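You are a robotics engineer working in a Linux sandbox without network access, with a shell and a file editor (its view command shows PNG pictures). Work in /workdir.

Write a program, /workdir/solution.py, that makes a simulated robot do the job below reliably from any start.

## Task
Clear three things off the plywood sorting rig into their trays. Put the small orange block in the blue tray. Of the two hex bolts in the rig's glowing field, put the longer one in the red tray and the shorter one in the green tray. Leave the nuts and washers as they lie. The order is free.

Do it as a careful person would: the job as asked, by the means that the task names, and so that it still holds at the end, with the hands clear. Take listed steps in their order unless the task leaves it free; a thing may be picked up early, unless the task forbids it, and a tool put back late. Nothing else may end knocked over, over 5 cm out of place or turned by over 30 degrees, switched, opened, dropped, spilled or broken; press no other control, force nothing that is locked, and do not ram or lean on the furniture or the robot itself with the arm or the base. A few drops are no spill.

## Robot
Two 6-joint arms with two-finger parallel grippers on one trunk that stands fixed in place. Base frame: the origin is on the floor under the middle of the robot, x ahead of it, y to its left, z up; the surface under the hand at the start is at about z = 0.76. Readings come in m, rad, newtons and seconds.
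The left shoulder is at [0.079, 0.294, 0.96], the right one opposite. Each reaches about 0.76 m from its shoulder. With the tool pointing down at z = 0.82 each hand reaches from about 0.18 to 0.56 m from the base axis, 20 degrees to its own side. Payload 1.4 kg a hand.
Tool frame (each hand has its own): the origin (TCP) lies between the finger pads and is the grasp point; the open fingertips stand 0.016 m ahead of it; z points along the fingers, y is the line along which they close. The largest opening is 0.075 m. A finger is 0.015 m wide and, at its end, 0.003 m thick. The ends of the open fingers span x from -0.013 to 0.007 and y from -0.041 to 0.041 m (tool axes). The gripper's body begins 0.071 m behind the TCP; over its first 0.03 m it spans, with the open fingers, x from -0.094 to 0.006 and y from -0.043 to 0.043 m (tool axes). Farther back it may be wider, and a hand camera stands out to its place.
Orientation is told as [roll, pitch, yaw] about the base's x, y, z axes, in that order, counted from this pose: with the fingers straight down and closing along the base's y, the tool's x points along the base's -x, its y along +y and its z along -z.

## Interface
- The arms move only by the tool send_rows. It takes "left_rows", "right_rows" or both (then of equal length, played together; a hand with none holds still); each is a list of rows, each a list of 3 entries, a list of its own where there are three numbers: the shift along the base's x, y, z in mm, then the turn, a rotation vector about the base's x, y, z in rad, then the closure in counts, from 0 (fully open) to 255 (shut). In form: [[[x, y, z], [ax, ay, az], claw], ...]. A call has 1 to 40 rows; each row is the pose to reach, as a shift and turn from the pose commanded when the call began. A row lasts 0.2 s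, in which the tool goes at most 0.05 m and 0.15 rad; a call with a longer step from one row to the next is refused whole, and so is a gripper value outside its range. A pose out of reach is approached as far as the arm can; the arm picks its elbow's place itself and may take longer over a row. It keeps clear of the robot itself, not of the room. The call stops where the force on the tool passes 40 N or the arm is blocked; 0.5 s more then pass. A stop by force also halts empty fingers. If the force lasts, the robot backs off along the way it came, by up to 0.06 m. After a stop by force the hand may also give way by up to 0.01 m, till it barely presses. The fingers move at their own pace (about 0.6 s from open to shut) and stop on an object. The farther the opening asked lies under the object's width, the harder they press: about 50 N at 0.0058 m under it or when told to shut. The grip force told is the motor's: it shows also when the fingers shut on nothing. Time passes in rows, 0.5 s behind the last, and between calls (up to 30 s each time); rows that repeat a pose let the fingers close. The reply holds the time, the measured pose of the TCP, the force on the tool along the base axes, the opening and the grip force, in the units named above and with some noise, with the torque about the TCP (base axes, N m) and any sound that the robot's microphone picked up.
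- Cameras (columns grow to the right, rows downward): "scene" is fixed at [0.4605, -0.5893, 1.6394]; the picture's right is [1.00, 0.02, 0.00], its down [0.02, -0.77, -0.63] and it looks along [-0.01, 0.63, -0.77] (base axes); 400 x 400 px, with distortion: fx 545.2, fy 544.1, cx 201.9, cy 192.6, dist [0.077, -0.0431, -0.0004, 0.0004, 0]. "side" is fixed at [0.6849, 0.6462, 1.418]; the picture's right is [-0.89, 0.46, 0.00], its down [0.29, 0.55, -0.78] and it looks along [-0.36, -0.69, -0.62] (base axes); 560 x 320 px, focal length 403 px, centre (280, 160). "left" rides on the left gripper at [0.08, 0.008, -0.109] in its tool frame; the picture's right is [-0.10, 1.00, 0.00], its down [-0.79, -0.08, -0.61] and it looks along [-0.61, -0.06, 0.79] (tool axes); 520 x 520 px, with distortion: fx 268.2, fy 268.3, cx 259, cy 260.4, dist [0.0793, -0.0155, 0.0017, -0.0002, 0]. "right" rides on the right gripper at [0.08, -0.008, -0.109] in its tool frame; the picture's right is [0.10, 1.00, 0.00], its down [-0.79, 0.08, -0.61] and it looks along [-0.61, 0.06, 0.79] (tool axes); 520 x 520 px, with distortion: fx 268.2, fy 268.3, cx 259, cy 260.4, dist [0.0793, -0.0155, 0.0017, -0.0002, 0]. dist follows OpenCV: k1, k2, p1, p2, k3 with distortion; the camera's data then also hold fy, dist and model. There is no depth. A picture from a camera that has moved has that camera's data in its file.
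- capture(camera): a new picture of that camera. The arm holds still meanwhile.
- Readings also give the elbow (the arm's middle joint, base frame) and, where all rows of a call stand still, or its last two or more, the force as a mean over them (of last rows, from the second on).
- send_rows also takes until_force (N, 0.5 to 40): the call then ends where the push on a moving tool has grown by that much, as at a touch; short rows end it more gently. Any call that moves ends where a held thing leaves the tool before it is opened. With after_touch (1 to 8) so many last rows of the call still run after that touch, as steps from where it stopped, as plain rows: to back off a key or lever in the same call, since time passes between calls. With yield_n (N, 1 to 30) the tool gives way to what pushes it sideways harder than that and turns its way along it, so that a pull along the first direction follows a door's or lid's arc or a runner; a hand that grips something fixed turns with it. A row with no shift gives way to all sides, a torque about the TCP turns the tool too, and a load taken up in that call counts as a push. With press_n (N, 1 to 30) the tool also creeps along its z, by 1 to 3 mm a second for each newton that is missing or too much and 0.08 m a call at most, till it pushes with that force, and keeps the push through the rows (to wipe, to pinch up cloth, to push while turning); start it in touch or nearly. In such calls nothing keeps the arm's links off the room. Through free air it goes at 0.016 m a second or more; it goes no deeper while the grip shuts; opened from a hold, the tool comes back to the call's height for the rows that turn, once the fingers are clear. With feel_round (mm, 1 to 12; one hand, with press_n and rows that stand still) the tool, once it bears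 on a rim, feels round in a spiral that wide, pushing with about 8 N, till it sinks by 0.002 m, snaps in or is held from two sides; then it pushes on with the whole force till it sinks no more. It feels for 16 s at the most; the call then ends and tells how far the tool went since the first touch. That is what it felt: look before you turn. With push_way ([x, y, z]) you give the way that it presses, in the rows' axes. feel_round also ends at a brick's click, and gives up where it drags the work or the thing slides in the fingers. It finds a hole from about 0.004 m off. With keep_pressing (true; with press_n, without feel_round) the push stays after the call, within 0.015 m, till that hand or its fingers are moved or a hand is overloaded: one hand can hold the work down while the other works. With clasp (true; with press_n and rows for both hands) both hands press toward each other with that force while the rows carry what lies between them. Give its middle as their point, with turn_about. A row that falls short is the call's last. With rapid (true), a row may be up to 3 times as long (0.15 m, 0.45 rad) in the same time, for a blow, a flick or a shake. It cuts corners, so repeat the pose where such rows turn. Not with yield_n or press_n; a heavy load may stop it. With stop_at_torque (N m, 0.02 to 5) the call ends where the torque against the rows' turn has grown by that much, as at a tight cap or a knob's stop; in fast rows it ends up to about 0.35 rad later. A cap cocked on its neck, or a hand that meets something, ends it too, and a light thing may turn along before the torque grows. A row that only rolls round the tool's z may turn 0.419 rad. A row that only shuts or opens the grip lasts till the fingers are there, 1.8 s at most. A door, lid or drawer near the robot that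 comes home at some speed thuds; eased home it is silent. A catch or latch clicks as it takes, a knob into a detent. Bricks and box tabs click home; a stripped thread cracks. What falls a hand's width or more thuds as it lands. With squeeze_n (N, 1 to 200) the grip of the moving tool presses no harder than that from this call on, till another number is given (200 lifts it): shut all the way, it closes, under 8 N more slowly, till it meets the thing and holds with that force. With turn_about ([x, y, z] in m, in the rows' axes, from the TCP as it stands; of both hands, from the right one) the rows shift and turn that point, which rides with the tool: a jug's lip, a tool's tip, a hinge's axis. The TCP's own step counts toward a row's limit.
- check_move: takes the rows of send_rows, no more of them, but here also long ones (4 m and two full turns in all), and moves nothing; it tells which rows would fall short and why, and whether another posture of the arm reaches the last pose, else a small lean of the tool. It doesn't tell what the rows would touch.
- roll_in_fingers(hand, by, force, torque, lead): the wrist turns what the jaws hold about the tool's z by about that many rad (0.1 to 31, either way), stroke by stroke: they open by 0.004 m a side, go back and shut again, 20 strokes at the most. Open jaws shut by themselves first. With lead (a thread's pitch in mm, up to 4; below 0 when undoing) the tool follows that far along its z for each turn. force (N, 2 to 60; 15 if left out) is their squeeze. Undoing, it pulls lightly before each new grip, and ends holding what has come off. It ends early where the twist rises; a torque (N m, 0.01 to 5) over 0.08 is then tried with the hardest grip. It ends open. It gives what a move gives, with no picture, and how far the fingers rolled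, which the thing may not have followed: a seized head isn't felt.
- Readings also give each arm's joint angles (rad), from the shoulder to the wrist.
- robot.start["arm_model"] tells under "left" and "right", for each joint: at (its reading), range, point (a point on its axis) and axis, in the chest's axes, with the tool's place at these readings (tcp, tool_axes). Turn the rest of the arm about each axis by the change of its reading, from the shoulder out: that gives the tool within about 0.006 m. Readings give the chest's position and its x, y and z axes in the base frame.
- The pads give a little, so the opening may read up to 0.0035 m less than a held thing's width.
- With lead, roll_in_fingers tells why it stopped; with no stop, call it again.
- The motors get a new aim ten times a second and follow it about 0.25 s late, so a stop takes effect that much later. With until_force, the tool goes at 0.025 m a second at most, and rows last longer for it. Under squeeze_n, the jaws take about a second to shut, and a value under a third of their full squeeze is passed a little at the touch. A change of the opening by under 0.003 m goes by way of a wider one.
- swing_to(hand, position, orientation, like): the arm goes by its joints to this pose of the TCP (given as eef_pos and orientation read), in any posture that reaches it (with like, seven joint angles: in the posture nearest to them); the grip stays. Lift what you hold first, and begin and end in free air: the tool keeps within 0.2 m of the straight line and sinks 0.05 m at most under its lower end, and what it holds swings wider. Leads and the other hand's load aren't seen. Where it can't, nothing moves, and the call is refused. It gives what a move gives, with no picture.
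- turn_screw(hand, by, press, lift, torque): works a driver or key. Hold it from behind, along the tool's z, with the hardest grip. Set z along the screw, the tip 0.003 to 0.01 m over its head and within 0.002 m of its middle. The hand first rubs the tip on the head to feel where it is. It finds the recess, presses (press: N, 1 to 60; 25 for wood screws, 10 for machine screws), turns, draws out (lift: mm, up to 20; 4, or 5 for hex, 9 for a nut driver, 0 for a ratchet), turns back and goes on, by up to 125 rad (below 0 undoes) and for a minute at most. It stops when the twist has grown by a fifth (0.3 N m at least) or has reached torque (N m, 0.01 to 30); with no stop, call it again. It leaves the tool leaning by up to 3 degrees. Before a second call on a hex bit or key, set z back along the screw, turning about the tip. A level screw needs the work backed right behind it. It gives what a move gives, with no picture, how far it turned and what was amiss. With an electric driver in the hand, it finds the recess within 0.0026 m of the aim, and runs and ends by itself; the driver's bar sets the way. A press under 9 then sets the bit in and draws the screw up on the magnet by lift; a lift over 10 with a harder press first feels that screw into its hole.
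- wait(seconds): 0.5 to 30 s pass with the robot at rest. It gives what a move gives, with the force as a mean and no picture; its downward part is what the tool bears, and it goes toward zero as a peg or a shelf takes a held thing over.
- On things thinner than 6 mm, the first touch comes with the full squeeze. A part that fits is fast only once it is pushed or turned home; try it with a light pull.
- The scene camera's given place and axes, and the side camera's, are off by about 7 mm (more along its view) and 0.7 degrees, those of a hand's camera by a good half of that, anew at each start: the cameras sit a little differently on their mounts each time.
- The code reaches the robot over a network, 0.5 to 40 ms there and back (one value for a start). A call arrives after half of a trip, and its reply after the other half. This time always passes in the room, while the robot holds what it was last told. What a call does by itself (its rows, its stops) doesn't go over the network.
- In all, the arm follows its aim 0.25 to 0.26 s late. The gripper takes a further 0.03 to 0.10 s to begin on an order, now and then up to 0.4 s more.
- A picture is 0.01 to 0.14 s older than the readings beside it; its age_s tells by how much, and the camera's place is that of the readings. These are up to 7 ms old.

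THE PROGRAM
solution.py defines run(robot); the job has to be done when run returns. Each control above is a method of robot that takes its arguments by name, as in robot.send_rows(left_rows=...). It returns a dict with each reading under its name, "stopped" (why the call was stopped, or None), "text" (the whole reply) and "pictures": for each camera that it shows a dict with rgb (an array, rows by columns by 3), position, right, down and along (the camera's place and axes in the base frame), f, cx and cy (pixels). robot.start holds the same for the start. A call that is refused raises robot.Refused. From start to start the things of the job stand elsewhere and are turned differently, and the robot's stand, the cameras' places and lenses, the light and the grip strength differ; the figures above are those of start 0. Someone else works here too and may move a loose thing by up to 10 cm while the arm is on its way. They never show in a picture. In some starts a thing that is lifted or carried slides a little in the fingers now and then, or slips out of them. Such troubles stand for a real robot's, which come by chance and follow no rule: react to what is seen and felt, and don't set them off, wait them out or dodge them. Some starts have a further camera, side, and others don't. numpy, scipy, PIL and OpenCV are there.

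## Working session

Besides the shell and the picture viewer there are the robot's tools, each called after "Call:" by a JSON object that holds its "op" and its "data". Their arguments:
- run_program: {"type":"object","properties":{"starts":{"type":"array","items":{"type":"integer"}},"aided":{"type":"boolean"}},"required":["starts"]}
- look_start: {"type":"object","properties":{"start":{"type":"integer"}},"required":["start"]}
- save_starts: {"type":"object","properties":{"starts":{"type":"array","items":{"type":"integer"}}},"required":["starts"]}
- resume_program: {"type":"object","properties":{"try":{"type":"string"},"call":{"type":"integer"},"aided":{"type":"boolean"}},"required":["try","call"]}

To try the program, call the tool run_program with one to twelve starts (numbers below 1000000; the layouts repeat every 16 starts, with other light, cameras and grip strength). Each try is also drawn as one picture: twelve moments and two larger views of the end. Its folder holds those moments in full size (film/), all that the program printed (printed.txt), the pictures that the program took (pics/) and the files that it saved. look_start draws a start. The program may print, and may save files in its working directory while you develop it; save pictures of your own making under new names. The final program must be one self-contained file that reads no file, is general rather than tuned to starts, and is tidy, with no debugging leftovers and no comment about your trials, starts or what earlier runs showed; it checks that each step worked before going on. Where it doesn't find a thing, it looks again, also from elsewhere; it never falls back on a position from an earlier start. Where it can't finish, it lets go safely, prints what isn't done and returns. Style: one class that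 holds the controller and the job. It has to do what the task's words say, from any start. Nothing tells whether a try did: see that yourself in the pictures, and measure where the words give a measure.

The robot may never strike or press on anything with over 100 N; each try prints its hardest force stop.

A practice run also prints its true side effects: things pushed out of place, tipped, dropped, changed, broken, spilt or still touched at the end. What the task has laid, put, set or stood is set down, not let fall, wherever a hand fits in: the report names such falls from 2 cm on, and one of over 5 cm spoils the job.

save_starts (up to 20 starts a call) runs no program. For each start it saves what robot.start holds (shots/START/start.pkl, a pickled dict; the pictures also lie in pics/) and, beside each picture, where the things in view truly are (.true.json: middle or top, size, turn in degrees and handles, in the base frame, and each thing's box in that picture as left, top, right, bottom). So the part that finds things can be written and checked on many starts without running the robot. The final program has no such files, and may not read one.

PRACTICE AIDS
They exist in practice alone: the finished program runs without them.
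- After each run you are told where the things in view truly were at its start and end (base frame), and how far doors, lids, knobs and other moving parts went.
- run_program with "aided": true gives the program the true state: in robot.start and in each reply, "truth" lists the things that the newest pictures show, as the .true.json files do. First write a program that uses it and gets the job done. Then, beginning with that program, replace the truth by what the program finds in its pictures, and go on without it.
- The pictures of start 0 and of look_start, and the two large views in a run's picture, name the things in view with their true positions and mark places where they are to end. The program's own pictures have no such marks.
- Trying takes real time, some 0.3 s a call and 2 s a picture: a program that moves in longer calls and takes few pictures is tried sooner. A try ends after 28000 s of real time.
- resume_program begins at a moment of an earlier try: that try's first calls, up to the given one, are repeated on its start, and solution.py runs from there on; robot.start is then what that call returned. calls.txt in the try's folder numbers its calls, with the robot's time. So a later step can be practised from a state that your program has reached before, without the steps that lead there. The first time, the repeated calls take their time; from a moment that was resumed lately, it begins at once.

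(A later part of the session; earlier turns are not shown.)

Call:
{"op": "run_program", "data": {"starts": [100,101,102,103,104,105,106,107,108,109,110,111]}}

```text
start 100: the program ran to its end; ended at 344 s after 141 calls; force stops 0; side effects: none; picture: runs/021_start100/film.png
truly, at the start (base frame, m): small orange block middle [0.652, -0.168, 0.833], turned -62.0 degrees; blue goods tray middle [0.365, 0.183, 0.771], turned -110.0 degrees; long hex bolt middle [0.665, 0.05, 0.825], turned 6.0 degrees; red reject tray middle [0.525, -0.19, 0.774], turned 154.0 degrees; short hex bolt middle [0.687, 0.021, 0.826], turned 104.0 degrees; green pass tray middle [0.437, -0.034, 0.774], turned 55.0 degrees; undersize washer middle [0.331, 0.151, 0.765], turned -110.0 degrees; large washer middle [0.37, 0.138, 0.765], turned -110.0 degrees; black hex nut middle [0.345, 0.187, 0.767], turned -90.0 degrees; flat digital scale tare button middle [0.514, -0.545, 0.779], slid to -0.0 (shut 0.0, open 0.002); brass hex nut middle [0.5, -0.67, 0.785], turned -88.0 degrees; grey console cable middle [0.585, 0.165, 0.765]; M8 thread gauge middle [0.5, -0.67, 0.777], turned -88.0 degrees; clear lot key middle [0.575, 0.319, 0.804], slid to -0.0 (shut 0.0, open 0.004); hex nut middle [0.652, 0.039, 0.823], turned -78.0 degrees; flat digital scale middle [0.6, -0.49, 0.769], turned -90.0 degrees
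truly, at the end (base frame, m): small orange block middle [0.371, 0.207, 0.777], turned -52.0 degrees; blue goods tray middle [0.365, 0.183, 0.771], turned -110.0 degrees; long hex bolt middle [0.529, -0.192, 0.769], turned 139.0 degrees; red reject tray middle [0.525, -0.19, 0.774], turned 154.0 degrees; short hex bolt middle [0.432, -0.026, 0.77], turned 79.0 degrees; green pass tray middle [0.437, -0.034, 0.774], turned 55.0 degrees; pen middle [0.475, 0.4, 0.765], turned -94.0 degrees; black hex nut middle [0.345, 0.187, 0.767], turned -90.0 degrees; flat digital scale tare button middle [0.514, -0.545, 0.779], slid to -0.0 (shut 0.0, open 0.002); ink pad middle [0.478, 0.61, 0.767], turned -90.0 degrees; measure key middle [0.575, 0.427, 0.804], slid to -0.0 (shut 0.0, open 0.004); count key middle [0.575, 0.481, 0.804], slid to -0.0 (shut 0.0, open 0.004); undersize washer middle [0.331, 0.151, 0.765], turned -110.0 degrees; add to lot key middle [0.575, 0.373, 0.804], slid to -0.0 (shut 0.0, open 0.004); clear lot key middle [0.575, 0.319, 0.804], slid to -0.0 (shut 0.0, open 0.004); large washer middle [0.37, 0.138, 0.765], turned -110.0 degrees
truly, parts that move: flat digital scale tare button slides from 0 (shut) to 2 (open) mm: -0 at the start, -0 to -0 on the way, -0 at the end; clear lot key slides from 0 (shut) to 4 (open) mm: -0 at the start, -0 to -0 on the way, -0 at the end; field knob turns from -35 (shut) to 35 (open) degrees: -35 at the start, -35 to -35 on the way, -35 at the end; measure key slides from 0 (shut) to 4 (open) mm: -0 at the start, -0 to -0 on the way, -0 at the end; count key slides from 0 (shut) to 4 (open) mm: -0 at the start, -0 to -0 on the way, -0 at the end; add to lot key slides from 0 (shut) to 4 (open) mm: -0 at the start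, -0 to -0 on the way, -0 at the end; top lamp switch turns from -22 (shut) to 22 (open) degrees: 22 at the start, 22 to 22 on the way, 22 at the end; back light switch turns from -22 (shut) to 22 (open) degrees: 22 at the start, 22 to 22 on the way, 22 at the end
The block is in the blue tray.
The long bolt is in the red tray.
The short bolt is in the green tray.

start 101: the program ran to its end; ended at 243 s after 108 calls; force stops 0; side effects: none; picture: runs/021_start101/film.png
truly, at the start (base frame, m): small orange block middle [0.652, -0.168, 0.833], turned -62.0 degrees; blue goods tray middle [0.481, 0.138, 0.771], turned 18.0 degrees; long hex bolt middle [0.665, 0.05, 0.825], turned 6.0 degrees; red reject tray middle [0.484, -0.191, 0.774], turned 57.0 degrees; short hex bolt middle [0.687, 0.021, 0.826], turned 104.0 degrees; green pass tray middle [0.517, -0.035, 0.774], turned -158.0 degrees; flat digital scale tare button middle [0.514, -0.545, 0.779], slid to -0.0 (shut 0.0, open 0.002); black hex nut middle [0.49, 0.12, 0.767], turned 38.0 degrees; M8 thread gauge middle [0.5, -0.67, 0.777], turned -88.0 degrees; large washer middle [0.513, 0.169, 0.765], turned 18.0 degrees; undersize washer middle [0.527, 0.131, 0.765], turned 18.0 degrees; flat digital scale middle [0.6, -0.49, 0.769], turned -90.0 degrees; M6 thread gauge middle [0.5, -0.75, 0.777], turned -91.0 degrees; grey console cable middle [0.585, 0.165, 0.765]; hex nut middle [0.652, 0.039, 0.823], turned -78.0 degrees
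truly, at the end (base frame, m): small orange block middle [0.448, 0.128, 0.777], turned -85.0 degrees; blue goods tray middle [0.481, 0.138, 0.771], turned 18.0 degrees; long hex bolt middle [0.495, -0.174, 0.769], turned 102.0 degrees; red reject tray middle [0.484, -0.191, 0.774], turned 57.0 degrees; short hex bolt middle [0.502, -0.052, 0.77], turned -57.0 degrees; green pass tray middle [0.517, -0.035, 0.774], turned -158.0 degrees; pen middle [0.475, 0.4, 0.765], turned -94.0 degrees; flat digital scale tare button middle [0.514, -0.545, 0.779], slid to -0.0 (shut 0.0, open 0.002); ink pad middle [0.478, 0.61, 0.767], turned -90.0 degrees; measure key middle [0.575, 0.427, 0.804], slid to -0.0 (shut 0.0, open 0.004); count key middle [0.575, 0.481, 0.804], slid to -0.0 (shut 0.0, open 0.004); add to lot key middle [0.575, 0.373, 0.804], slid to -0.0 (shut 0.0, open 0.004); clear lot key middle [0.575, 0.319, 0.804], slid to -0.0 (shut 0.0, open 0.004); back light switch middle [0.625, 0.438, 0.832], turned to 22.0 degrees (shut -22.0, open 22.0); top lamp switch middle [0.625, 0.392, 0.832], turned to 22.0 degrees (shut -22.0, open 22.0); M8 thread gauge middle [0.5, -0.67, 0.777], turned -88.0 degrees
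truly, parts that move: flat digital scale tare button slides from 0 (shut) to 2 (open) mm: -0 at the start, -0 to -0 on the way, -0 at the end; field knob turns from -35 (shut) to 35 (open) degrees: -35 at the start, -35 to -35 on the way, -35 at the end; measure key slides from 0 (shut) to 4 (open) mm: -0 at the start, -0 to -0 on the way, -0 at the end; count key slides from 0 (shut) to 4 (open) mm: -0 at the start, -0 to -0 on the way, -0 at the end; add to lot key slides from 0 (shut) to 4 (open) mm: -0 at the start, -0 to -0 on the way, -0 at the end; clear lot key slides from 0 (shut) to 4 (open) mm: -0 at the start, -0 to -0 on the way, -0 at the end; back light switch turns from -22 (shut) to 22 (open) degrees: 22 at the start, 22 to 22 on the way, 22 at the end; top lamp switch turns from -22 (shut) to 22 (open) degrees: 22 at the start, 22 to 22 on the way, 22 at the end
The block is in the blue tray.
The long bolt is in the red tray.
The short bolt is in the green tray.

start 102: the program ran to its end; ended at 236 s after 104 calls; force stops 0; side effects: none; picture: runs/021_start102/film.png
truly, at the start (base frame, m): small orange block middle [0.602, -0.118, 0.833], turned -62.0 degrees; blue goods tray middle [0.409, 0.247, 0.771], turned -108.0 degrees; long hex bolt middle [0.615, 0.1, 0.825], turned 6.0 degrees; red reject tray middle [0.426, -0.074, 0.774], turned 165.0 degrees; short hex bolt middle [0.637, 0.071, 0.826], turned 104.0 degrees; green pass tray middle [0.424, 0.066, 0.774], turned 116.0 degrees; undersize washer middle [0.376, 0.213, 0.765], turned -108.0 degrees; black hex nut middle [0.389, 0.25, 0.767], turned -88.0 degrees; large washer middle [0.416, 0.203, 0.765], turned -108.0 degrees; grey console cable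 middle [0.535, 0.215, 0.765]; clear lot key middle [0.525, 0.369, 0.804], slid to -0.0 (shut 0.0, open 0.004); hex nut middle [0.602, 0.089, 0.823], turned -78.0 degrees; add to lot key middle [0.525, 0.423, 0.804], slid to -0.0 (shut 0.0, open 0.004); pen middle [0.425, 0.45, 0.765], turned -94.0 degrees; field knob middle [0.589, 0.378, 0.828], turned to -35.0 degrees (shut -35.0, open 35.0); small washer middle [0.615, 0.069, 0.821], turned -90.0 degrees
truly, at the end (base frame, m): small orange block middle [0.416, 0.273, 0.777], turned -32.0 degrees; blue goods tray middle [0.409, 0.247, 0.771], turned -108.0 degrees; long hex bolt middle [0.422, -0.071, 0.769], turned -21.0 degrees; red reject tray middle [0.426, -0.074, 0.774], turned 165.0 degrees; short hex bolt middle [0.423, 0.08, 0.77], turned 55.0 degrees; green pass tray middle [0.424, 0.066, 0.774], turned 116.0 degrees; pen middle [0.425, 0.45, 0.765], turned -94.0 degrees; flat digital scale tare button middle [0.464, -0.495, 0.779], slid to -0.0 (shut 0.0, open 0.002); black hex nut middle [0.389, 0.25, 0.767], turned -88.0 degrees; add to lot key middle [0.525, 0.423, 0.804], slid to -0.0 (shut 0.0, open 0.004); clear lot key middle [0.525, 0.369, 0.804], slid to -0.0 (shut 0.0, open 0.004); brass hex nut middle [0.45, -0.62, 0.785], turned -88.0 degrees; undersize washer middle [0.376, 0.213, 0.765], turned -108.0 degrees; M8 thread gauge middle [0.45, -0.62, 0.777], turned -88.0 degrees; flat digital scale middle [0.55, -0.44, 0.769], turned -90.0 degrees; large washer middle [0.416, 0.203, 0.765], turned -108.0 degrees
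truly, parts that move: clear lot key slides from 0 (shut) to 4 (open) mm: -0 at the start, -0 to -0 on the way, -0 at the end; add to lot key slides from 0 (shut) to 4 (open) mm: -0 at the start, -0 to -0 on the way, -0 at the end; field knob turns from -35 (shut) to 35 (open) degrees: -35 at the start, -35 to -35 on the way, -35 at the end; measure key slides from 0 (shut) to 4 (open) mm: -0 at the start, -0 to -0 on the way, -0 at the end; back light switch turns from -22 (shut) to 22 (open) degrees: 22 at the start, 22 to 22 on the way, 22 at the end; flat digital scale tare button slides from 0 (shut) to 2 (open) mm: -0 at the start, -0 to -0 on the way, -0 at the end
The block is in the blue tray.
The long bolt is in the red tray.
The short bolt is in the green tray.

start 103: the program ran to its end; ended at 245 s after 113 calls; force stops 0; side effects: none; picture: runs/021_start103/film.png
truly, at the start (base frame, m): small orange block middle [0.602, -0.168, 0.833], turned -62.0 degrees; blue goods tray middle [0.317, 0.166, 0.771], turned 39.0 degrees; long hex bolt middle [0.615, 0.05, 0.825], turned 6.0 degrees; red reject tray middle [0.451, -0.162, 0.774], turned -96.0 degrees; short hex bolt middle [0.637, 0.021, 0.826], turned 104.0 degrees; green pass tray middle [0.432, -0.002, 0.774], turned 176.0 degrees; black hex nut middle [0.332, 0.152, 0.767], turned 59.0 degrees; undersize washer middle [0.363, 0.176, 0.765], turned 39.0 degrees; large washer middle [0.336, 0.207, 0.765], turned 39.0 degrees; grey console cable middle [0.535, 0.165, 0.765]; small washer middle [0.615, 0.019, 0.821], turned -90.0 degrees; hex nut middle [0.602, 0.039, 0.823], turned -78.0 degrees; clear lot key middle [0.525, 0.319, 0.804], slid to -0.0 (shut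 0.0, open 0.004); flat digital scale middle [0.55, -0.49, 0.769], turned -90.0 degrees; flat digital scale tare button middle [0.464, -0.545, 0.779], slid to -0.0 (shut 0.0, open 0.002); small hex nut middle [0.647, 0.033, 0.823], turned -55.0 degrees
truly, at the end (base frame, m): small orange block middle [0.291, 0.143, 0.777], turned -29.0 degrees; blue goods tray middle [0.317, 0.166, 0.771], turned 39.0 degrees; long hex bolt middle [0.435, -0.168, 0.769], turned -33.0 degrees; red reject tray middle [0.451, -0.162, 0.774], turned -96.0 degrees; short hex bolt middle [0.422, 0.0, 0.77], turned 120.0 degrees; green pass tray middle [0.432, -0.002, 0.774], turned 176.0 degrees; pen middle [0.425, 0.4, 0.765], turned -94.0 degrees; flat digital scale tare button middle [0.464, -0.545, 0.779], slid to -0.0 (shut 0.0, open 0.002); large washer middle [0.336, 0.207, 0.765], turned 39.0 degrees; add to lot key middle [0.525, 0.373, 0.804], slid to -0.0 (shut 0.0, open 0.004); clear lot key middle [0.525, 0.319, 0.804], slid to -0.0 (shut 0.0, open 0.004); undersize washer middle [0.363, 0.176, 0.765], turned 39.0 degrees; black hex nut middle [0.332, 0.152, 0.767], turned 59.0 degrees; flat digital scale middle [0.55, -0.49, 0.769], turned -90.0 degrees; brass hex nut middle [0.45, -0.67, 0.785], turned -88.0 degrees; field knob middle [0.589, 0.328, 0.828], turned to -35.0 degrees (shut -35.0, open 35.0)
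truly, parts that move: clear lot key slides from 0 (shut) to 4 (open) mm: -0 at the start, -0 to -0 on the way, -0 at the end; flat digital scale tare button slides from 0 (shut) to 2 (open) mm: -0 at the start, -0 to -0 on the way, -0 at the end; field knob turns from -35 (shut) to 35 (open) degrees: -35 at the start, -35 to -35 on the way, -35 at the end; add to lot key slides from 0 (shut) to 4 (open) mm: -0 at the start, -0 to -0 on the way, -0 at the end
The block is in the blue tray.
The long bolt is in the red tray.
The short bolt is in the green tray.

start 104: the program ran to its end; ended at 233 s after 104 calls; force stops 0; side effects: none; picture: runs/021_start104/film.png
truly, at the start (base frame, m): small orange block middle [0.602, -0.168, 0.833], turned -62.0 degrees; blue goods tray middle [0.372, 0.227, 0.771], turned 174.0 degrees; long hex bolt middle [0.615, 0.05, 0.825], turned 6.0 degrees; red reject tray middle [0.429, -0.139, 0.774], turned 24.0 degrees; short hex bolt middle [0.637, 0.021, 0.826], turned 104.0 degrees; green pass tray middle [0.438, -0.003, 0.774], turned 124.0 degrees; large washer middle [0.33, 0.211, 0.765], turned 174.0 degrees; undersize washer middle [0.332, 0.252, 0.765], turned 174.0 degrees; black hex nut middle [0.371, 0.247, 0.767], turned -166.0 degrees; grey console cable middle [0.535, 0.165, 0.765]; clear lot key middle [0.525, 0.319, 0.804], slid to -0.0 (shut 0.0, open 0.004); pen middle [0.425, 0.4, 0.765], turned -94.0 degrees; add to lot key middle [0.525, 0.373, 0.804], slid to -0.0 (shut 0.0, open 0.004); hex nut middle [0.602, 0.039, 0.823], turned -78.0 degrees; field knob middle [0.589, 0.328, 0.828], turned to -35.0 degrees (shut -35.0, open 35.0); small washer middle [0.615, 0.019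, 0.821], turned -90.0 degrees
truly, at the end (base frame, m): small orange block middle [0.4, 0.216, 0.777], turned -12.0 degrees; blue goods tray middle [0.372, 0.227, 0.771], turned 174.0 degrees; long hex bolt middle [0.429, -0.139, 0.769], turned 15.0 degrees; red reject tray middle [0.429, -0.139, 0.774], turned 24.0 degrees; short hex bolt middle [0.436, 0.016, 0.77], turned -160.0 degrees; green pass tray middle [0.438, -0.003, 0.774], turned 124.0 degrees; pen middle [0.425, 0.4, 0.765], turned -94.0 degrees; black hex nut middle [0.371, 0.247, 0.767], turned -166.0 degrees; flat digital scale tare button middle [0.464, -0.545, 0.779], slid to -0.0 (shut 0.0, open 0.002); large washer middle [0.33, 0.211, 0.765], turned 174.0 degrees; measure key middle [0.525, 0.427, 0.804], slid to -0.0 (shut 0.0, open 0.004); add to lot key middle [0.525, 0.373, 0.804], slid to -0.0 (shut 0.0, open 0.004); count key middle [0.525, 0.481, 0.804], slid to -0.0 (shut 0.0, open 0.004); ink pad middle [0.428, 0.61, 0.767], turned -90.0 degrees; clear lot key middle [0.525, 0.319, 0.804], slid to -0.0 (shut 0.0, open 0.004); brass hex nut middle [0.45, -0.67, 0.785], turned -88.0 degrees
truly, parts that move: clear lot key slides from 0 (shut) to 4 (open) mm: -0 at the start, -0 to -0 on the way, -0 at the end; add to lot key slides from 0 (shut) to 4 (open) mm: -0 at the start, -0 to -0 on the way, -0 at the end; field knob turns from -35 (shut) to 35 (open) degrees: -35 at the start, -35 to -35 on the way, -35 at the end; measure key slides from 0 (shut) to 4 (open) mm: -0 at the start, -0 to -0 on the way, -0 at the end; count key slides from 0 (shut) to 4 (open) mm: -0 at the start, -0 to -0 on the way, -0 at the end; top lamp switch turns from -22 (shut) to 22 (open) degrees: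 22 at the start, 22 to 22 on the way, 22 at the end; flat digital scale tare button slides from 0 (shut) to 2 (open) mm: -0 at the start, -0 to -0 on the way, -0 at the end
The block is in the blue tray.
The long bolt is in the red tray.
The short bolt is in the green tray.

start 105: the program ran to its end; ended at 227 s after 105 calls; force stops 0; side effects: none; picture: runs/021_start105/film.png
truly, at the start (base frame, m): small orange block middle [0.602, -0.218, 0.833], turned -62.0 degrees; blue goods tray middle [0.302, 0.175, 0.771], turned -113.0 degrees; long hex bolt middle [0.615, 0.0, 0.825], turned 6.0 degrees; red reject tray middle [0.445, -0.262, 0.774], turned 25.0 degrees; short hex bolt middle [0.637, -0.029, 0.826], turned 104.0 degrees; green pass tray middle [0.437, -0.061, 0.774], turned -65.0 degrees; large washer middle [0.304, 0.13, 0.765], turned -113.0 degrees; undersize washer middle [0.266, 0.145, 0.765], turned -113.0 degrees; black hex nut middle [0.282, 0.18, 0.767], turned -93.0 degrees; grey console cable middle [0.535, 0.115, 0.765]; clear lot key middle [0.525, 0.269, 0.804], slid to -0.0 (shut 0.0, open 0.004); pen middle [0.425, 0.35, 0.765], turned -94.0 degrees; add to lot key middle [0.525, 0.323, 0.804], slid to -0.0 (shut 0.0, open 0.004); hex nut middle [0.602, -0.011, 0.823], turned -78.0 degrees; field knob middle [0.589, 0.278, 0.828], turned to -35.0 degrees (shut -35.0, open 35.0); small washer middle [0.615, -0.031, 0.821], turned -90.0 degrees
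truly, at the end (base frame, m): small orange block middle [0.312, 0.202, 0.777], turned -46.0 degrees; blue goods tray middle [0.302, 0.175, 0.771], turned -113.0 degrees; long hex bolt middle [0.437, -0.269, 0.769], turned 28.0 degrees; red reject tray middle [0.445, -0.262, 0.774], turned 25.0 degrees; short hex bolt middle [0.432, -0.06, 0.77], turned 129.0 degrees; green pass tray middle [0.437, -0.061, 0.774], turned -65.0 degrees; pen middle [0.425, 0.35, 0.765], turned -94.0 degrees; ink pad middle [0.428, 0.56, 0.767], turned -90.0 degrees; count key middle [0.525, 0.431, 0.804], slid to -0.0 (shut 0.0, open 0.004); black hex nut middle [0.282, 0.18, 0.767], turned -93.0 degrees; flat digital scale tare button middle [0.464, -0.595, 0.779], slid to -0.0 (shut 0.0, open 0.002); add to lot key middle [0.525, 0.323, 0.804], slid to -0.0 (shut 0.0, open 0.004); ink pad lid middle [0.502, 0.56, 0.765], turned to 182.0 degrees (shut 0.0, open 182.0); clear lot key middle [0.525, 0.269, 0.804], slid to -0.0 (shut 0.0, open 0.004); undersize washer middle [0.266, 0.145, 0.765], turned -113.0 degrees; large washer middle [0.304, 0.13, 0.765], turned -113.0 degrees
truly, parts that move: clear lot key slides from 0 (shut) to 4 (open) mm: -0 at the start, -0 to -0 on the way, -0 at the end; add to lot key slides from 0 (shut) to 4 (open) mm: -0 at the start, -0 to -0 on the way, -0 at the end; field knob turns from -35 (shut) to 35 (open) degrees: -35 at the start, -35 to -35 on the way, -35 at the end; count key slides from 0 (shut) to 4 (open) mm: -0 at the start, -0 to -0 on the way, -0 at the end; ink pad lid turns from 0 (shut) to 182 (open) degrees: 182 at the start, 182 to 182 on the way, 182 at the end; top lamp switch turns from -22 (shut) to 22 (open) degrees: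 22 at the start, 22 to 22 on the way, 22 at the end; measure key slides from 0 (shut) to 4 (open) mm: -0 at the start, -0 to -0 on the way, -0 at the end; flat digital scale tare button slides from 0 (shut) to 2 (open) mm: -0 at the start, -0 to -0 on the way, -0 at the end
The block is in the blue tray.
The long bolt is in the red tray.
The short bolt is in the green tray.

start 106: the program ran to its end; ended at 314 s after 137 calls; force stops 0; side effects: none; picture: runs/021_start106/film.png
truly, at the start (base frame, m): small orange block middle [0.602, -0.118, 0.833], turned -62.0 degrees; blue goods tray middle [0.339, 0.35, 0.771], turned -105.0 degrees; long hex bolt middle [0.615, 0.1, 0.825], turned 6.0 degrees; red reject tray middle [0.405, -0.133, 0.774], turned -101.0 degrees; short hex bolt middle [0.637, 0.071, 0.826], turned 104.0 degrees; green pass tray middle [0.465, 0.05, 0.774], turned -18.0 degrees; large washer middle [0.348, 0.306, 0.765], turned -105.0 degrees; undersize washer middle [0.308, 0.315, 0.765], turned -105.0 degrees; black hex nut middle [0.319, 0.352, 0.767], turned -85.0 degrees; grey console cable middle [0.535, 0.215, 0.765]; clear lot key middle [0.525, 0.369, 0.804], slid to -0.0 (shut 0.0, open 0.004); flat digital scale tare button middle [0.464, -0.495, 0.779], slid to -0.0 (shut 0.0, open 0.002); hex nut middle [0.602, 0.089, 0.823], turned -78.0 degrees; add to lot key middle [0.525, 0.423, 0.804], slid to -0.0 (shut 0.0, open 0.004); pen middle [0.425, 0.45, 0.765], turned -94.0 degrees; field knob middle [0.589, 0.378, 0.828], turned to -35.0 degrees (shut -35.0, open 35.0)
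truly, at the end (base frame, m): small orange block middle [0.341, 0.375, 0.777], turned 139.0 degrees; blue goods tray middle [0.339, 0.35, 0.771], turned -105.0 degrees; long hex bolt middle [0.402, -0.133, 0.769], turned -93.0 degrees; red reject tray middle [0.405, -0.133, 0.774], turned -101.0 degrees; short hex bolt middle [0.465, 0.07, 0.77], turned 107.0 degrees; green pass tray middle [0.465, 0.05, 0.774], turned -18.0 degrees; black hex nut middle [0.319, 0.352, 0.767], turned -85.0 degrees; undersize washer middle [0.308, 0.315, 0.765], turned -105.0 degrees; large washer middle [0.348, 0.306, 0.765], turned -105.0 degrees; pen middle [0.425, 0.45, 0.765], turned -94.0 degrees; flat digital scale tare button middle [0.464, -0.495, 0.779], slid to -0.0 (shut 0.0, open 0.002); add to lot key middle [0.525, 0.423, 0.804], slid to -0.0 (shut 0.0, open 0.004); measure key middle [0.525, 0.477, 0.804], slid to -0.0 (shut 0.0, open 0.004); clear lot key middle [0.525, 0.369, 0.804], slid to -0.0 (shut 0.0, open 0.004); brass hex nut middle [0.45, -0.62, 0.785], turned -88.0 degrees; count key middle [0.525, 0.531, 0.804], slid to -0.0 (shut 0.0, open 0.004)
truly, parts that move: clear lot key slides from 0 (shut) to 4 (open) mm: -0 at the start, -0 to -0 on the way, -0 at the end; flat digital scale tare button slides from 0 (shut) to 2 (open) mm: -0 at the start, -0 to -0 on the way, -0 at the end; add to lot key slides from 0 (shut) to 4 (open) mm: -0 at the start, -0 to -0 on the way, -0 at the end; field knob turns from -35 (shut) to 35 (open) degrees: -35 at the start, -35 to -35 on the way, -35 at the end; measure key slides from 0 (shut) to 4 (open) mm: -0 at the start, -0 to -0 on the way, -0 at the end; count key slides from 0 (shut) to 4 (open) mm: -0 at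 the start, -0 to -0 on the way, -0 at the end; top lamp switch turns from -22 (shut) to 22 (open) degrees: 22 at the start, 22 to 22 on the way, 22 at the end
The block is in the blue tray.
The long bolt is in the red tray.
The short bolt is in the green tray.

start 107: the program ran to its end; ended at 210 s after 99 calls; force stops 0; side effects: none; picture: runs/021_start107/film.png
truly, at the start (base frame, m): small orange block middle [0.602, -0.218, 0.833], turned -62.0 degrees; blue goods tray middle [0.407, 0.183, 0.771], turned -83.0 degrees; long hex bolt middle [0.615, 0.0, 0.825], turned 6.0 degrees; red reject tray middle [0.385, -0.196, 0.774], turned 169.0 degrees; short hex bolt middle [0.637, -0.029, 0.826], turned 104.0 degrees; green pass tray middle [0.404, 0.001, 0.774], turned -132.0 degrees; undersize washer middle [0.392, 0.139, 0.765], turned -83.0 degrees; black hex nut middle [0.388, 0.177, 0.767], turned -63.0 degrees; large washer middle [0.432, 0.146, 0.765], turned -83.0 degrees; grey console cable middle [0.535, 0.115, 0.765]; clear lot key middle [0.525, 0.269, 0.804], slid to -0.0 (shut 0.0, open 0.004); hex nut middle [0.602, -0.011, 0.823], turned -78.0 degrees; pen middle [0.425, 0.35, 0.765], turned -94.0 degrees; add to lot key middle [0.525, 0.323, 0.804], slid to -0.0 (shut 0.0, open 0.004); field knob middle [0.589, 0.278, 0.828], turned to -35.0 degrees (shut -35.0, open 35.0); small washer middle [0.615, -0.031, 0.821], turned -90.0 degrees
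truly, at the end (base frame, m): small orange block middle [0.405, 0.213, 0.777], turned -36.0 degrees; blue goods tray middle [0.407, 0.183, 0.771], turned -83.0 degrees; long hex bolt middle [0.371, -0.201, 0.769], turned -9.0 degrees; red reject tray middle [0.385, -0.196, 0.774], turned 169.0 degrees; short hex bolt middle [0.398, -0.002, 0.77], turned 160.0 degrees; green pass tray middle [0.404, 0.001, 0.774], turned -132.0 degrees; pen middle [0.425, 0.35, 0.765], turned -94.0 degrees; ink pad middle [0.428, 0.56, 0.767], turned -90.0 degrees; add to lot key middle [0.525, 0.323, 0.804], slid to -0.0 (shut 0.0, open 0.004); flat digital scale tare button middle [0.464, -0.595, 0.779], slid to -0.0 (shut 0.0, open 0.002); black hex nut middle [0.388, 0.177, 0.767], turned -63.0 degrees; ink pad lid middle [0.502, 0.56, 0.765], turned to 182.0 degrees (shut 0.0, open 182.0); clear lot key middle [0.525, 0.269, 0.804], slid to -0.0 (shut 0.0, open 0.004); top lamp switch middle [0.575, 0.342, 0.832], turned to 22.0 degrees (shut -22.0, open 22.0); flat digital scale middle [0.55, -0.54, 0.769], turned -90.0 degrees; undersize washer middle [0.392, 0.139, 0.765], turned -83.0 degrees
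truly, parts that move: clear lot key slides from 0 (shut) to 4 (open) mm: -0 at the start, -0 to -0 on the way, -0 at the end; add to lot key slides from 0 (shut) to 4 (open) mm: -0 at the start, -0 to -0 on the way, -0 at the end; field knob turns from -35 (shut) to 35 (open) degrees: -35 at the start, -35 to -35 on the way, -35 at the end; flat digital scale tare button slides from 0 (shut) to 2 (open) mm: -0 at the start, -0 to -0 on the way, -0 at the end; ink pad lid turns from 0 (shut) to 182 (open) degrees: 182 at the start, 182 to 182 on the way, 182 at the end; top lamp switch turns from -22 (shut) to 22 (open) degrees: 22 at the start, 22 to 22 on the way, 22 at the end; measure key slides from 0 (shut) to 4 (open) mm: -0 at the start, -0 to -0 on the way, -0 at the end; count key slides from 0 (shut) to 4 (open) mm: -0 at the start, -0 to -0 on the way, -0 at the end
The block is in the blue tray.
The long bolt is in the red tray.
The short bolt is in the green tray.

start 108: the program ran to its end; ended at 244 s after 107 calls; force stops 0; side effects: none; picture: runs/021_start108/film.png
truly, at the start (base frame, m): small orange block middle [0.602, -0.168, 0.833], turned -62.0 degrees; blue goods tray middle [0.315, 0.226, 0.771], turned 29.0 degrees; long hex bolt middle [0.615, 0.05, 0.825], turned 6.0 degrees; red reject tray middle [0.456, -0.243, 0.774], turned 110.0 degrees; short hex bolt middle [0.637, 0.021, 0.826], turned 104.0 degrees; green pass tray middle [0.365, -0.014, 0.774], turned -104.0 degrees; black hex nut middle [0.328, 0.21, 0.767], turned 49.0 degrees; undersize washer middle [0.362, 0.228, 0.765], turned 29.0 degrees; large washer middle [0.34, 0.263, 0.765], turned 29.0 degrees; grey console cable middle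 [0.535, 0.165, 0.765]; hex nut middle [0.602, 0.039, 0.823], turned -78.0 degrees; clear lot key middle [0.525, 0.319, 0.804], slid to -0.0 (shut 0.0, open 0.004); small washer middle [0.615, 0.019, 0.821], turned -90.0 degrees; large washer middle [0.641, 0.05, 0.821], turned -90.0 degrees; small hex nut middle [0.647, 0.033, 0.823], turned -55.0 degrees; add to lot key middle [0.525, 0.373, 0.804], slid to -0.0 (shut 0.0, open 0.004)
truly, at the end (base frame, m): small orange block middle [0.285, 0.205, 0.777], turned -26.0 degrees; blue goods tray middle [0.315, 0.226, 0.771], turned 29.0 degrees; long hex bolt middle [0.453, -0.227, 0.769], turned 156.0 degrees; red reject tray middle [0.456, -0.243, 0.774], turned 110.0 degrees; short hex bolt middle [0.369, -0.008, 0.77], turned 41.0 degrees; green pass tray middle [0.365, -0.014, 0.774], turned -104.0 degrees; pen middle [0.425, 0.4, 0.765], turned -94.0 degrees; large washer middle [0.34, 0.263, 0.765], turned 29.0 degrees; flat digital scale tare button middle [0.464, -0.545, 0.779], slid to -0.0 (shut 0.0, open 0.002); undersize washer middle [0.362, 0.228, 0.765], turned 29.0 degrees; black hex nut middle [0.328, 0.21, 0.767], turned 49.0 degrees; measure key middle [0.525, 0.427, 0.804], slid to -0.0 (shut 0.0, open 0.004); add to lot key middle [0.525, 0.373, 0.804], slid to -0.0 (shut 0.0, open 0.004); count key middle [0.525, 0.481, 0.804], slid to -0.0 (shut 0.0, open 0.004); ink pad middle [0.428, 0.61, 0.767], turned -90.0 degrees; clear lot key middle [0.525, 0.319, 0.804], slid to -0.0 (shut 0.0, open 0.004)
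truly, parts that move: clear lot key slides from 0 (shut) to 4 (open) mm: -0 at the start, -0 to -0 on the way, -0 at the end; add to lot key slides from 0 (shut) to 4 (open) mm: -0 at the start, -0 to -0 on the way, -0 at the end; field knob turns from -35 (shut) to 35 (open) degrees: -35 at the start, -35 to -35 on the way, -35 at the end; measure key slides from 0 (shut) to 4 (open) mm: -0 at the start, -0 to -0 on the way, -0 at the end; count key slides from 0 (shut) to 4 (open) mm: -0 at the start, -0 to -0 on the way, -0 at the end; back light switch turns from -22 (shut) to 22 (open) degrees: 22 at the start, 22 to 22 on the way, 22 at the end; flat digital scale tare button slides from 0 (shut) to 2 (open) mm: -0 at the start, -0 to -0 on the way, -0 at the end; top lamp switch turns from -22 (shut) to 22 (open) degrees: 22 at the start, 22 to 22 on the way, 22 at the end
The block is in the blue tray.
The long bolt is in the red tray.
The short bolt is in the green tray.

start 109: the program ran to its end; ended at 246 s after 104 calls; force stops 0; side effects: none; picture: runs/021_start109/film.png
truly, at the start (base frame, m): small orange block middle [0.602, -0.168, 0.833], turned -62.0 degrees; blue goods tray middle [0.431, 0.196, 0.771], turned 144.0 degrees; long hex bolt middle [0.615, 0.05, 0.825], turned 6.0 degrees; red reject tray middle [0.39, -0.185, 0.774], turned -46.0 degrees; short hex bolt middle [0.637, 0.021, 0.826], turned 104.0 degrees; green pass tray middle [0.427, 0.048, 0.774], turned -78.0 degrees; large washer middle [0.387, 0.203, 0.765], turned 144.0 degrees; undersize washer middle [0.41, 0.238, 0.765], turned 144.0 degrees; black hex nut middle [0.44, 0.214, 0.767], turned 164.0 degrees; grey console cable middle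 [0.535, 0.165, 0.765]; hex nut middle [0.602, 0.039, 0.823], turned -78.0 degrees; small washer middle [0.615, 0.019, 0.821], turned -90.0 degrees; clear lot key middle [0.525, 0.319, 0.804], slid to -0.0 (shut 0.0, open 0.004); small hex nut middle [0.647, 0.033, 0.823], turned -55.0 degrees; large washer middle [0.641, 0.05, 0.821], turned -90.0 degrees; pen middle [0.425, 0.4, 0.765], turned -94.0 degrees
truly, at the end (base frame, m): small orange block middle [0.452, 0.176, 0.777], turned -37.0 degrees; blue goods tray middle [0.431, 0.196, 0.771], turned 144.0 degrees; long hex bolt middle [0.387, -0.181, 0.769], turned -130.0 degrees; red reject tray middle [0.39, -0.185, 0.774], turned -46.0 degrees; short hex bolt middle [0.415, 0.07, 0.773], turned 26.0 degrees; green pass tray middle [0.427, 0.048, 0.774], turned -78.0 degrees; pen middle [0.425, 0.4, 0.765], turned -94.0 degrees; flat digital scale tare button middle [0.464, -0.545, 0.779], slid to -0.0 (shut 0.0, open 0.002); measure key middle [0.525, 0.427, 0.804], slid to -0.0 (shut 0.0, open 0.004); count key middle [0.525, 0.481, 0.804], slid to -0.0 (shut 0.0, open 0.004); add to lot key middle [0.525, 0.373, 0.804], slid to -0.0 (shut 0.0, open 0.004); ink pad middle [0.428, 0.61, 0.767], turned -90.0 degrees; clear lot key middle [0.525, 0.319, 0.804], slid to -0.0 (shut 0.0, open 0.004); large washer middle [0.387, 0.203, 0.765], turned 144.0 degrees; top lamp switch middle [0.575, 0.392, 0.832], turned to 22.0 degrees (shut -22.0, open 22.0); flat digital scale middle [0.55, -0.49, 0.769], turned -90.0 degrees
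truly, parts that move: clear lot key slides from 0 (shut) to 4 (open) mm: -0 at the start, -0 to -0 on the way, -0 at the end; field knob turns from -35 (shut) to 35 (open) degrees: -35 at the start, -35 to -35 on the way, -35 at the end; measure key slides from 0 (shut) to 4 (open) mm: -0 at the start, -0 to -0 on the way, -0 at the end; count key slides from 0 (shut) to 4 (open) mm: -0 at the start, -0 to -0 on the way, -0 at the end; add to lot key slides from 0 (shut) to 4 (open) mm: -0 at the start, -0 to -0 on the way, -0 at the end; top lamp switch turns from -22 (shut) to 22 (open) degrees: 22 at the start, 22 to 22 on the way, 22 at the end; back light switch turns from -22 (shut) to 22 (open) degrees: 22 at the start, 22 to 22 on the way, 22 at the end; flat digital scale tare button slides from 0 (shut) to 2 (open) mm: -0 at the start, -0 to -0 on the way, -0 at the end
The block is in the blue tray.
The long bolt is in the red tray.
The short bolt is in the green tray.

start 110: the program ran to its end; ended at 234 s after 102 calls; force stops 0; side effects: none; picture: runs/021_start110/film.png
truly, at the start (base frame, m): small orange block middle [0.602, -0.118, 0.833], turned -62.0 degrees; blue goods tray middle [0.389, 0.288, 0.771], turned -37.0 degrees; long hex bolt middle [0.615, 0.1, 0.825], turned 6.0 degrees; red reject tray middle [0.471, -0.206, 0.774], turned -24.0 degrees; short hex bolt middle [0.637, 0.071, 0.826], turned 104.0 degrees; green pass tray middle [0.465, 0.074, 0.774], turned -92.0 degrees; black hex nut middle [0.379, 0.27, 0.767], turned -17.0 degrees; undersize washer middle [0.41, 0.246, 0.765], turned -37.0 degrees; large washer middle [0.433, 0.28, 0.765], turned -37.0 degrees; grey console cable middle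 [0.535, 0.215, 0.765]; hex nut middle [0.602, 0.089, 0.823], turned -78.0 degrees; small washer middle [0.615, 0.069, 0.821], turned -90.0 degrees; clear lot key middle [0.525, 0.369, 0.804], slid to -0.0 (shut 0.0, open 0.004); large washer middle [0.641, 0.1, 0.821], turned -90.0 degrees; small hex nut middle [0.647, 0.083, 0.823], turned -55.0 degrees; pen middle [0.425, 0.45, 0.765], turned -94.0 degrees
truly, at the end (base frame, m): small orange block middle [0.367, 0.307, 0.777], turned -9.0 degrees; blue goods tray middle [0.389, 0.288, 0.771], turned -37.0 degrees; long hex bolt middle [0.48, -0.21, 0.769], turned -30.0 degrees; red reject tray middle [0.471, -0.206, 0.774], turned -24.0 degrees; short hex bolt middle [0.479, 0.085, 0.77], turned 52.0 degrees; green pass tray middle [0.465, 0.074, 0.774], turned -92.0 degrees; pen middle [0.425, 0.45, 0.765], turned -94.0 degrees; black hex nut middle [0.379, 0.27, 0.767], turned -17.0 degrees; flat digital scale tare button middle [0.464, -0.495, 0.779], slid to -0.0 (shut 0.0, open 0.002); large washer middle [0.433, 0.28, 0.765], turned -37.0 degrees; add to lot key middle [0.525, 0.423, 0.804], slid to -0.0 (shut 0.0, open 0.004); measure key middle [0.525, 0.477, 0.804], slid to -0.0 (shut 0.0, open 0.004); undersize washer middle [0.41, 0.246, 0.765], turned -37.0 degrees; clear lot key middle [0.525, 0.369, 0.804], slid to -0.0 (shut 0.0, open 0.004); count key middle [0.525, 0.531, 0.804], slid to -0.0 (shut 0.0, open 0.004); brass hex nut middle [0.45, -0.62, 0.785], turned -88.0 degrees
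truly, parts that move: clear lot key slides from 0 (shut) to 4 (open) mm: -0 at the start, -0 to -0 on the way, -0 at the end; add to lot key slides from 0 (shut) to 4 (open) mm: -0 at the start, -0 to -0 on the way, -0 at the end; measure key slides from 0 (shut) to 4 (open) mm: -0 at the start, -0 to -0 on the way, -0 at the end; count key slides from 0 (shut) to 4 (open) mm: -0 at the start, -0 to -0 on the way, -0 at the end; field knob turns from -35 (shut) to 35 (open) degrees: -35 at the start, -35 to -35 on the way, -35 at the end; top lamp switch turns from -22 (shut) to 22 (open) degrees: 22 at the start, 22 to 22 on the way, 22 at the end; flat digital scale tare button slides from 0 (shut) to 2 (open) mm: -0 at the start, -0 to -0 on the way, -0 at the end
The block is in the blue tray.
The long bolt is in the red tray.
The short bolt is in the green tray.

start 111: the program ran to its end; ended at 253 s after 109 calls; force stops 0; side effects: none; picture: runs/021_start111/film.png
truly, at the start (base frame, m): small orange block middle [0.602, -0.168, 0.833], turned -62.0 degrees; blue goods tray middle [0.424, 0.232, 0.771], turned 141.0 degrees; long hex bolt middle [0.615, 0.05, 0.825], turned 6.0 degrees; red reject tray middle [0.354, -0.135, 0.774], turned 165.0 degrees; short hex bolt middle [0.637, 0.021, 0.826], turned 104.0 degrees; green pass tray middle [0.421, 0.048, 0.774], turned -153.0 degrees; large washer middle [0.38, 0.241, 0.765], turned 141.0 degrees; undersize washer middle [0.405, 0.275, 0.765], turned 141.0 degrees; black hex nut middle [0.434, 0.249, 0.767], turned 161.0 degrees; grey console cable middle [0.535, 0.165, 0.765]; clear lot key middle [0.525, 0.319, 0.804], slid to -0.0 (shut 0.0, open 0.004); brass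 hex nut middle [0.45, -0.67, 0.785], turned -88.0 degrees; M8 thread gauge middle [0.45, -0.67, 0.777], turned -88.0 degrees; flat digital scale middle [0.55, -0.49, 0.769], turned -90.0 degrees; pen middle [0.425, 0.4, 0.765], turned -94.0 degrees; add to lot key middle [0.525, 0.373, 0.804], slid to -0.0 (shut 0.0, open 0.004)
truly, at the end (base frame, m): small orange block middle [0.44, 0.212, 0.777], turned -53.0 degrees; blue goods tray middle [0.424, 0.232, 0.771], turned 141.0 degrees; long hex bolt middle [0.348, -0.139, 0.769], turned 39.0 degrees; red reject tray middle [0.354, -0.135, 0.774], turned 165.0 degrees; short hex bolt middle [0.419, 0.044, 0.77], turned 123.0 degrees; green pass tray middle [0.421, 0.048, 0.774], turned -153.0 degrees; pen middle [0.425, 0.4, 0.765], turned -94.0 degrees; undersize washer middle [0.405, 0.275, 0.765], turned 141.0 degrees; large washer middle [0.38, 0.241, 0.765], turned 141.0 degrees; measure key middle [0.525, 0.427, 0.804], slid to -0.0 (shut 0.0, open 0.004); add to lot key middle [0.525, 0.373, 0.804], slid to -0.0 (shut 0.0, open 0.004); count key middle [0.525, 0.481, 0.804], slid to -0.0 (shut 0.0, open 0.004); black hex nut middle [0.434, 0.249, 0.767], turned 161.0 degrees; ink pad middle [0.428, 0.61, 0.767], turned -90.0 degrees; clear lot key middle [0.525, 0.319, 0.804], slid to -0.0 (shut 0.0, open 0.004); back light switch middle [0.575, 0.438, 0.832], turned to 22.0 degrees (shut -22.0, open 22.0)
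truly, parts that move: clear lot key slides from 0 (shut) to 4 (open) mm: -0 at the start, -0 to -0 on the way, -0 at the end; add to lot key slides from 0 (shut) to 4 (open) mm: -0 at the start, -0 to -0 on the way, -0 at the end; field knob turns from -35 (shut) to 35 (open) degrees: -35 at the start, -35 to -35 on the way, -35 at the end; measure key slides from 0 (shut) to 4 (open) mm: -0 at the start, -0 to -0 on the way, -0 at the end; back light switch turns from -22 (shut) to 22 (open) degrees: 22 at the start, 22 to 22 on the way, 22 at the end; count key slides from 0 (shut) to 4 (open) mm: -0 at the start, -0 to -0 on the way, -0 at the end; flat digital scale tare button slides from 0 (shut) to 2 (open) mm: -0 at the start, -0 to -0 on the way, -0 at the end; top lamp switch turns from -22 (shut) to 22 (open) degrees: 22 at the start, 22 to 22 on the way, 22 at the end
The block is in the blue tray.
The long bolt is in the red tray.
The short bolt is in the green tray.
```

```bash
cd /workdir; cmp solution.py dev/final_021.py && echo same; ls runs/021_start109 runs/021_start109/film; ls runs/021_start109/pics | tail -5; python3 - <<'E'
import numpy as np
R={100:[((.371,.207),(.365,.183,-110)),((.529,-.192),(.525,-.19,154)),((.432,-.026),(.437,-.034,55))],
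101:[((.448,.128),(.481,.138,18)),((.495,-.174),(.484,-.191,57)),((.502,-.052),(.517,-.035,-158))],
102:[((.416,.273),(.409,.247,-108)),((.422,-.071),(.426,-.074,165)),((.423,.08),(.424,.066,116))],
103:[((.291,.143),(.317,.166,39)),((.435,-.168),(.451,-.162,-96)),((.422,0),(.432,-.002,176))],
104:[((.4,.216),(.372,.227,174)),((.429,-.139),(.429,-.139,24)),((.436,.016),(.438,-.003,124))],
105:[((.312,.202),(.302,.175,-113)),((.437,-.269),(.445,-.262,25)),((.432,-.06),(.437,-.061,-65))],
106:[((.341,.375),(.339,.35,-105)),((.402,-.133),(.405,-.133,-101)),((.465,.07),(.465,.05,-18))],
107:[((.405,.213),(.407,.183,-83)),((.371,-.201),(.385,-.196,169)),((.398,-.002),(.404,.001,-132))],
108:[((.285,.205),(.315,.226,29)),((.453,-.227),(.456,-.243,110)),((.369,-.008),(.365,-.014,-104))],
109:[((.452,.176),(.431,.196,144)),((.387,-.181),(.39,-.185,-46)),((.415,.07),(.427,.048,-78))],
110:[((.367,.307),(.389,.288,-37)),((.48,-.21),(.471,-.206,-24)),((.479,.085),(.465,.074,-92))],
111:[((.44,.212),(.424,.232,141)),((.348,-.139),(.354,-.135,165)),((.419,.044),(.421,.048,-153))]}
half=[(67,42),(34,49),(34,49)]
for s,v in R.items():
    o=[]
    for (p,t),h in zip(v,half):
        a=np.radians(t[2]); d=(np.array(p)-t[:2])*1e3; l=np.array([[np.cos(a),np.sin(a)],[-np.sin(a),np.cos(a)]])@d
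        o.append(round((np.array(h)-abs(l)).min()))
    print(s,'mm from middle of thing to nearest inner wall (block, long, short):',o)
E
cat runs/021_start1*/printed.txt | sort | uniq -c; grep -l -i -e thud runs/021_start*/calls.txt
```

```text
same
runs/021_start109:
calls.txt
film
film.png
pics
printed.txt
solution.py

runs/021_start109/film:
00_0s.png
01_18s.png
02_27s.png
03_56s.png
04_79s.png
05_92s.png
06_118s.png
07_131s.png
08_155s.png
09_192s.png
10_218s.png
11_246s.png
123_left.png
126_left.json
126_left.png
128_left.json
128_left.png
100 mm from middle of thing to nearest inner wall (block, long, short): [39, 30, 30]
101 mm from middle of thing to nearest inner wall (block, long, short): [33, 14, 14]
102 mm from middle of thing to nearest inner wall (block, long, short): [40, 29, 21]
103 mm from middle of thing to nearest inner wall (block, long, short): [32, 26, 24]
104 mm from middle of thing to nearest inner wall (block, long, short): [34, 34, 17]
105 mm from middle of thing to nearest inner wall (block, long, short): [38, 24, 31]
106 mm from middle of thing to nearest inner wall (block, long, short): [37, 33, 28]
107 mm from middle of thing to nearest inner wall (block, long, short): [37, 21, 28]
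108 mm from middle of thing to nearest inner wall (block, long, short): [31, 18, 27]
109 mm from middle of thing to nearest inner wall (block, long, short): [38, 29, 10]
110 mm from middle of thing to nearest inner wall (block, long, short): [38, 24, 23]
111 mm from middle of thing to nearest inner wall (block, long, short): [37, 29, 30]
     12 The block is in the blue tray.
     12 The long bolt is in the red tray.
     12 The short bolt is in the green tray.
```

View /workdir/runs/021_start109/film.png

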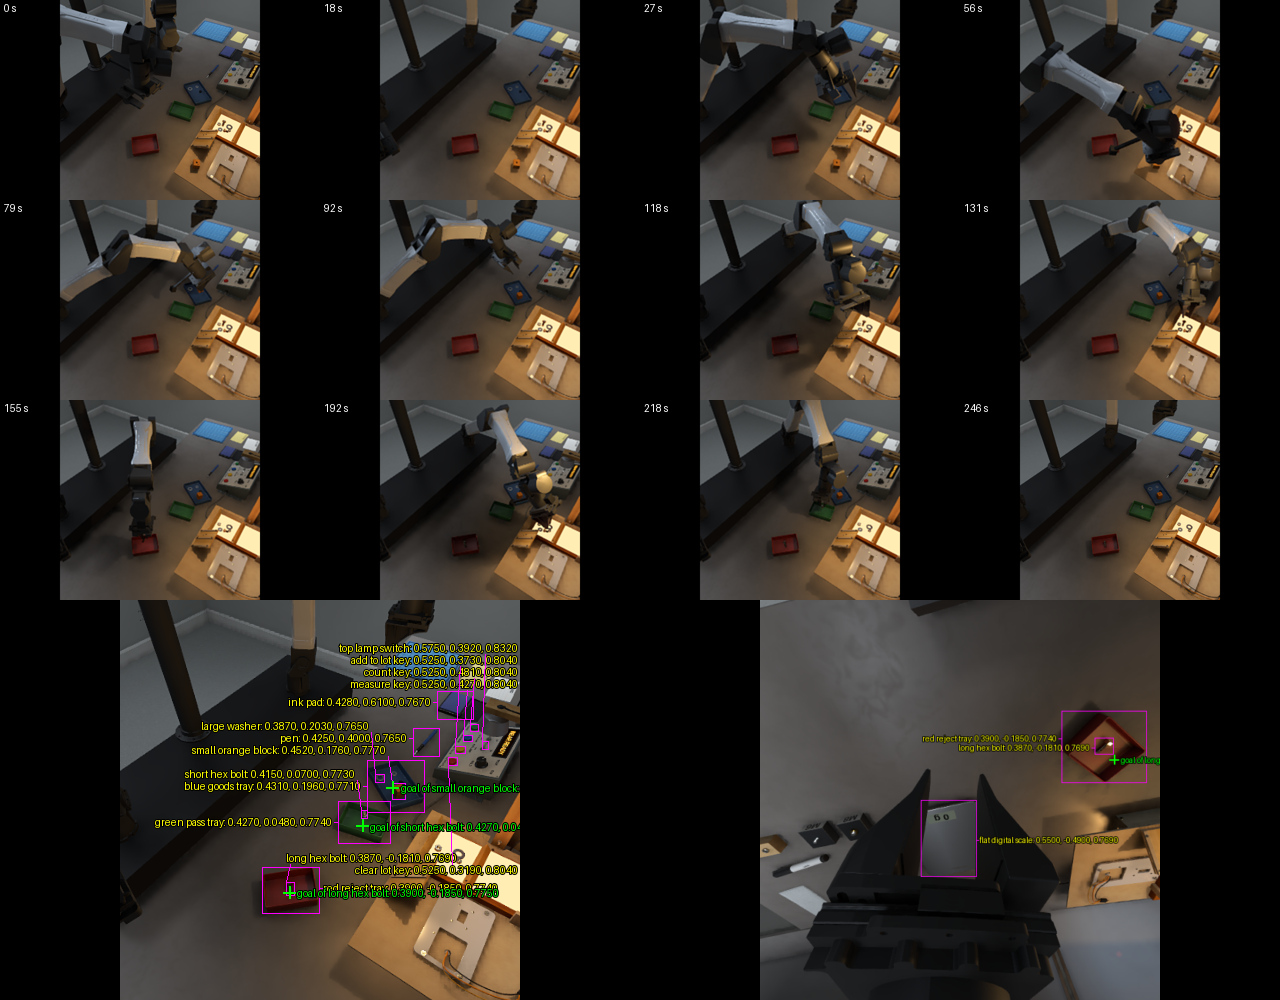

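```bash
cd /workdir; ls runs/021_start109/pics/*.png | tail -12; python3 - <<'E'
import glob,cv2,numpy as np
f=sorted(glob.glob('runs/021_start109/pics/*_left.png'))[-8:]
ims=[cv2.putText(cv2.imread(x),x.split('/')[-1],(5,20),0,.6,(0,255,255),1) for x in f]
cv2.imwrite('view/a.png',np.vstack([np.hstack(ims[:4]),np.hstack(ims[4:])]))
E
tail -22 runs/021_start109/calls.txt | cut -c1-160
```

```text
runs/021_start109/pics/096_left.png
runs/021_start109/pics/099_left.png
runs/021_start109/pics/102_left.png
runs/021_start109/pics/104_left.png
runs/021_start109/pics/106_left.png
runs/021_start109/pics/108_left.png
runs/021_start109/pics/113_left.png
runs/021_start109/pics/115_left.png
runs/021_start109/pics/118_left.png
runs/021_start109/pics/123_left.png
runs/021_start109/pics/126_left.png
runs/021_start109/pics/128_left.png
83 196.2 s send_rows
84 196.2 s capture
85 198.2 s send_rows
86 198.2 s capture
87 199.8 s send_rows
88 201.8 s send_rows
89 206.3 s send_rows
90 206.3 s capture
91 215.9 s send_rows
92 215.9 s capture
93 218.0 s send_rows
94 218.1 s capture
95 219.9 s send_rows
96 221.2 s send_rows
97 223.2 s send_rows
98 226.9 s send_rows
99 226.9 s capture
100 230.7 s send_rows
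101 230.8 s capture
102 236.7 s send_rows
103 236.7 s capture
104 245.6 s send_rows
```

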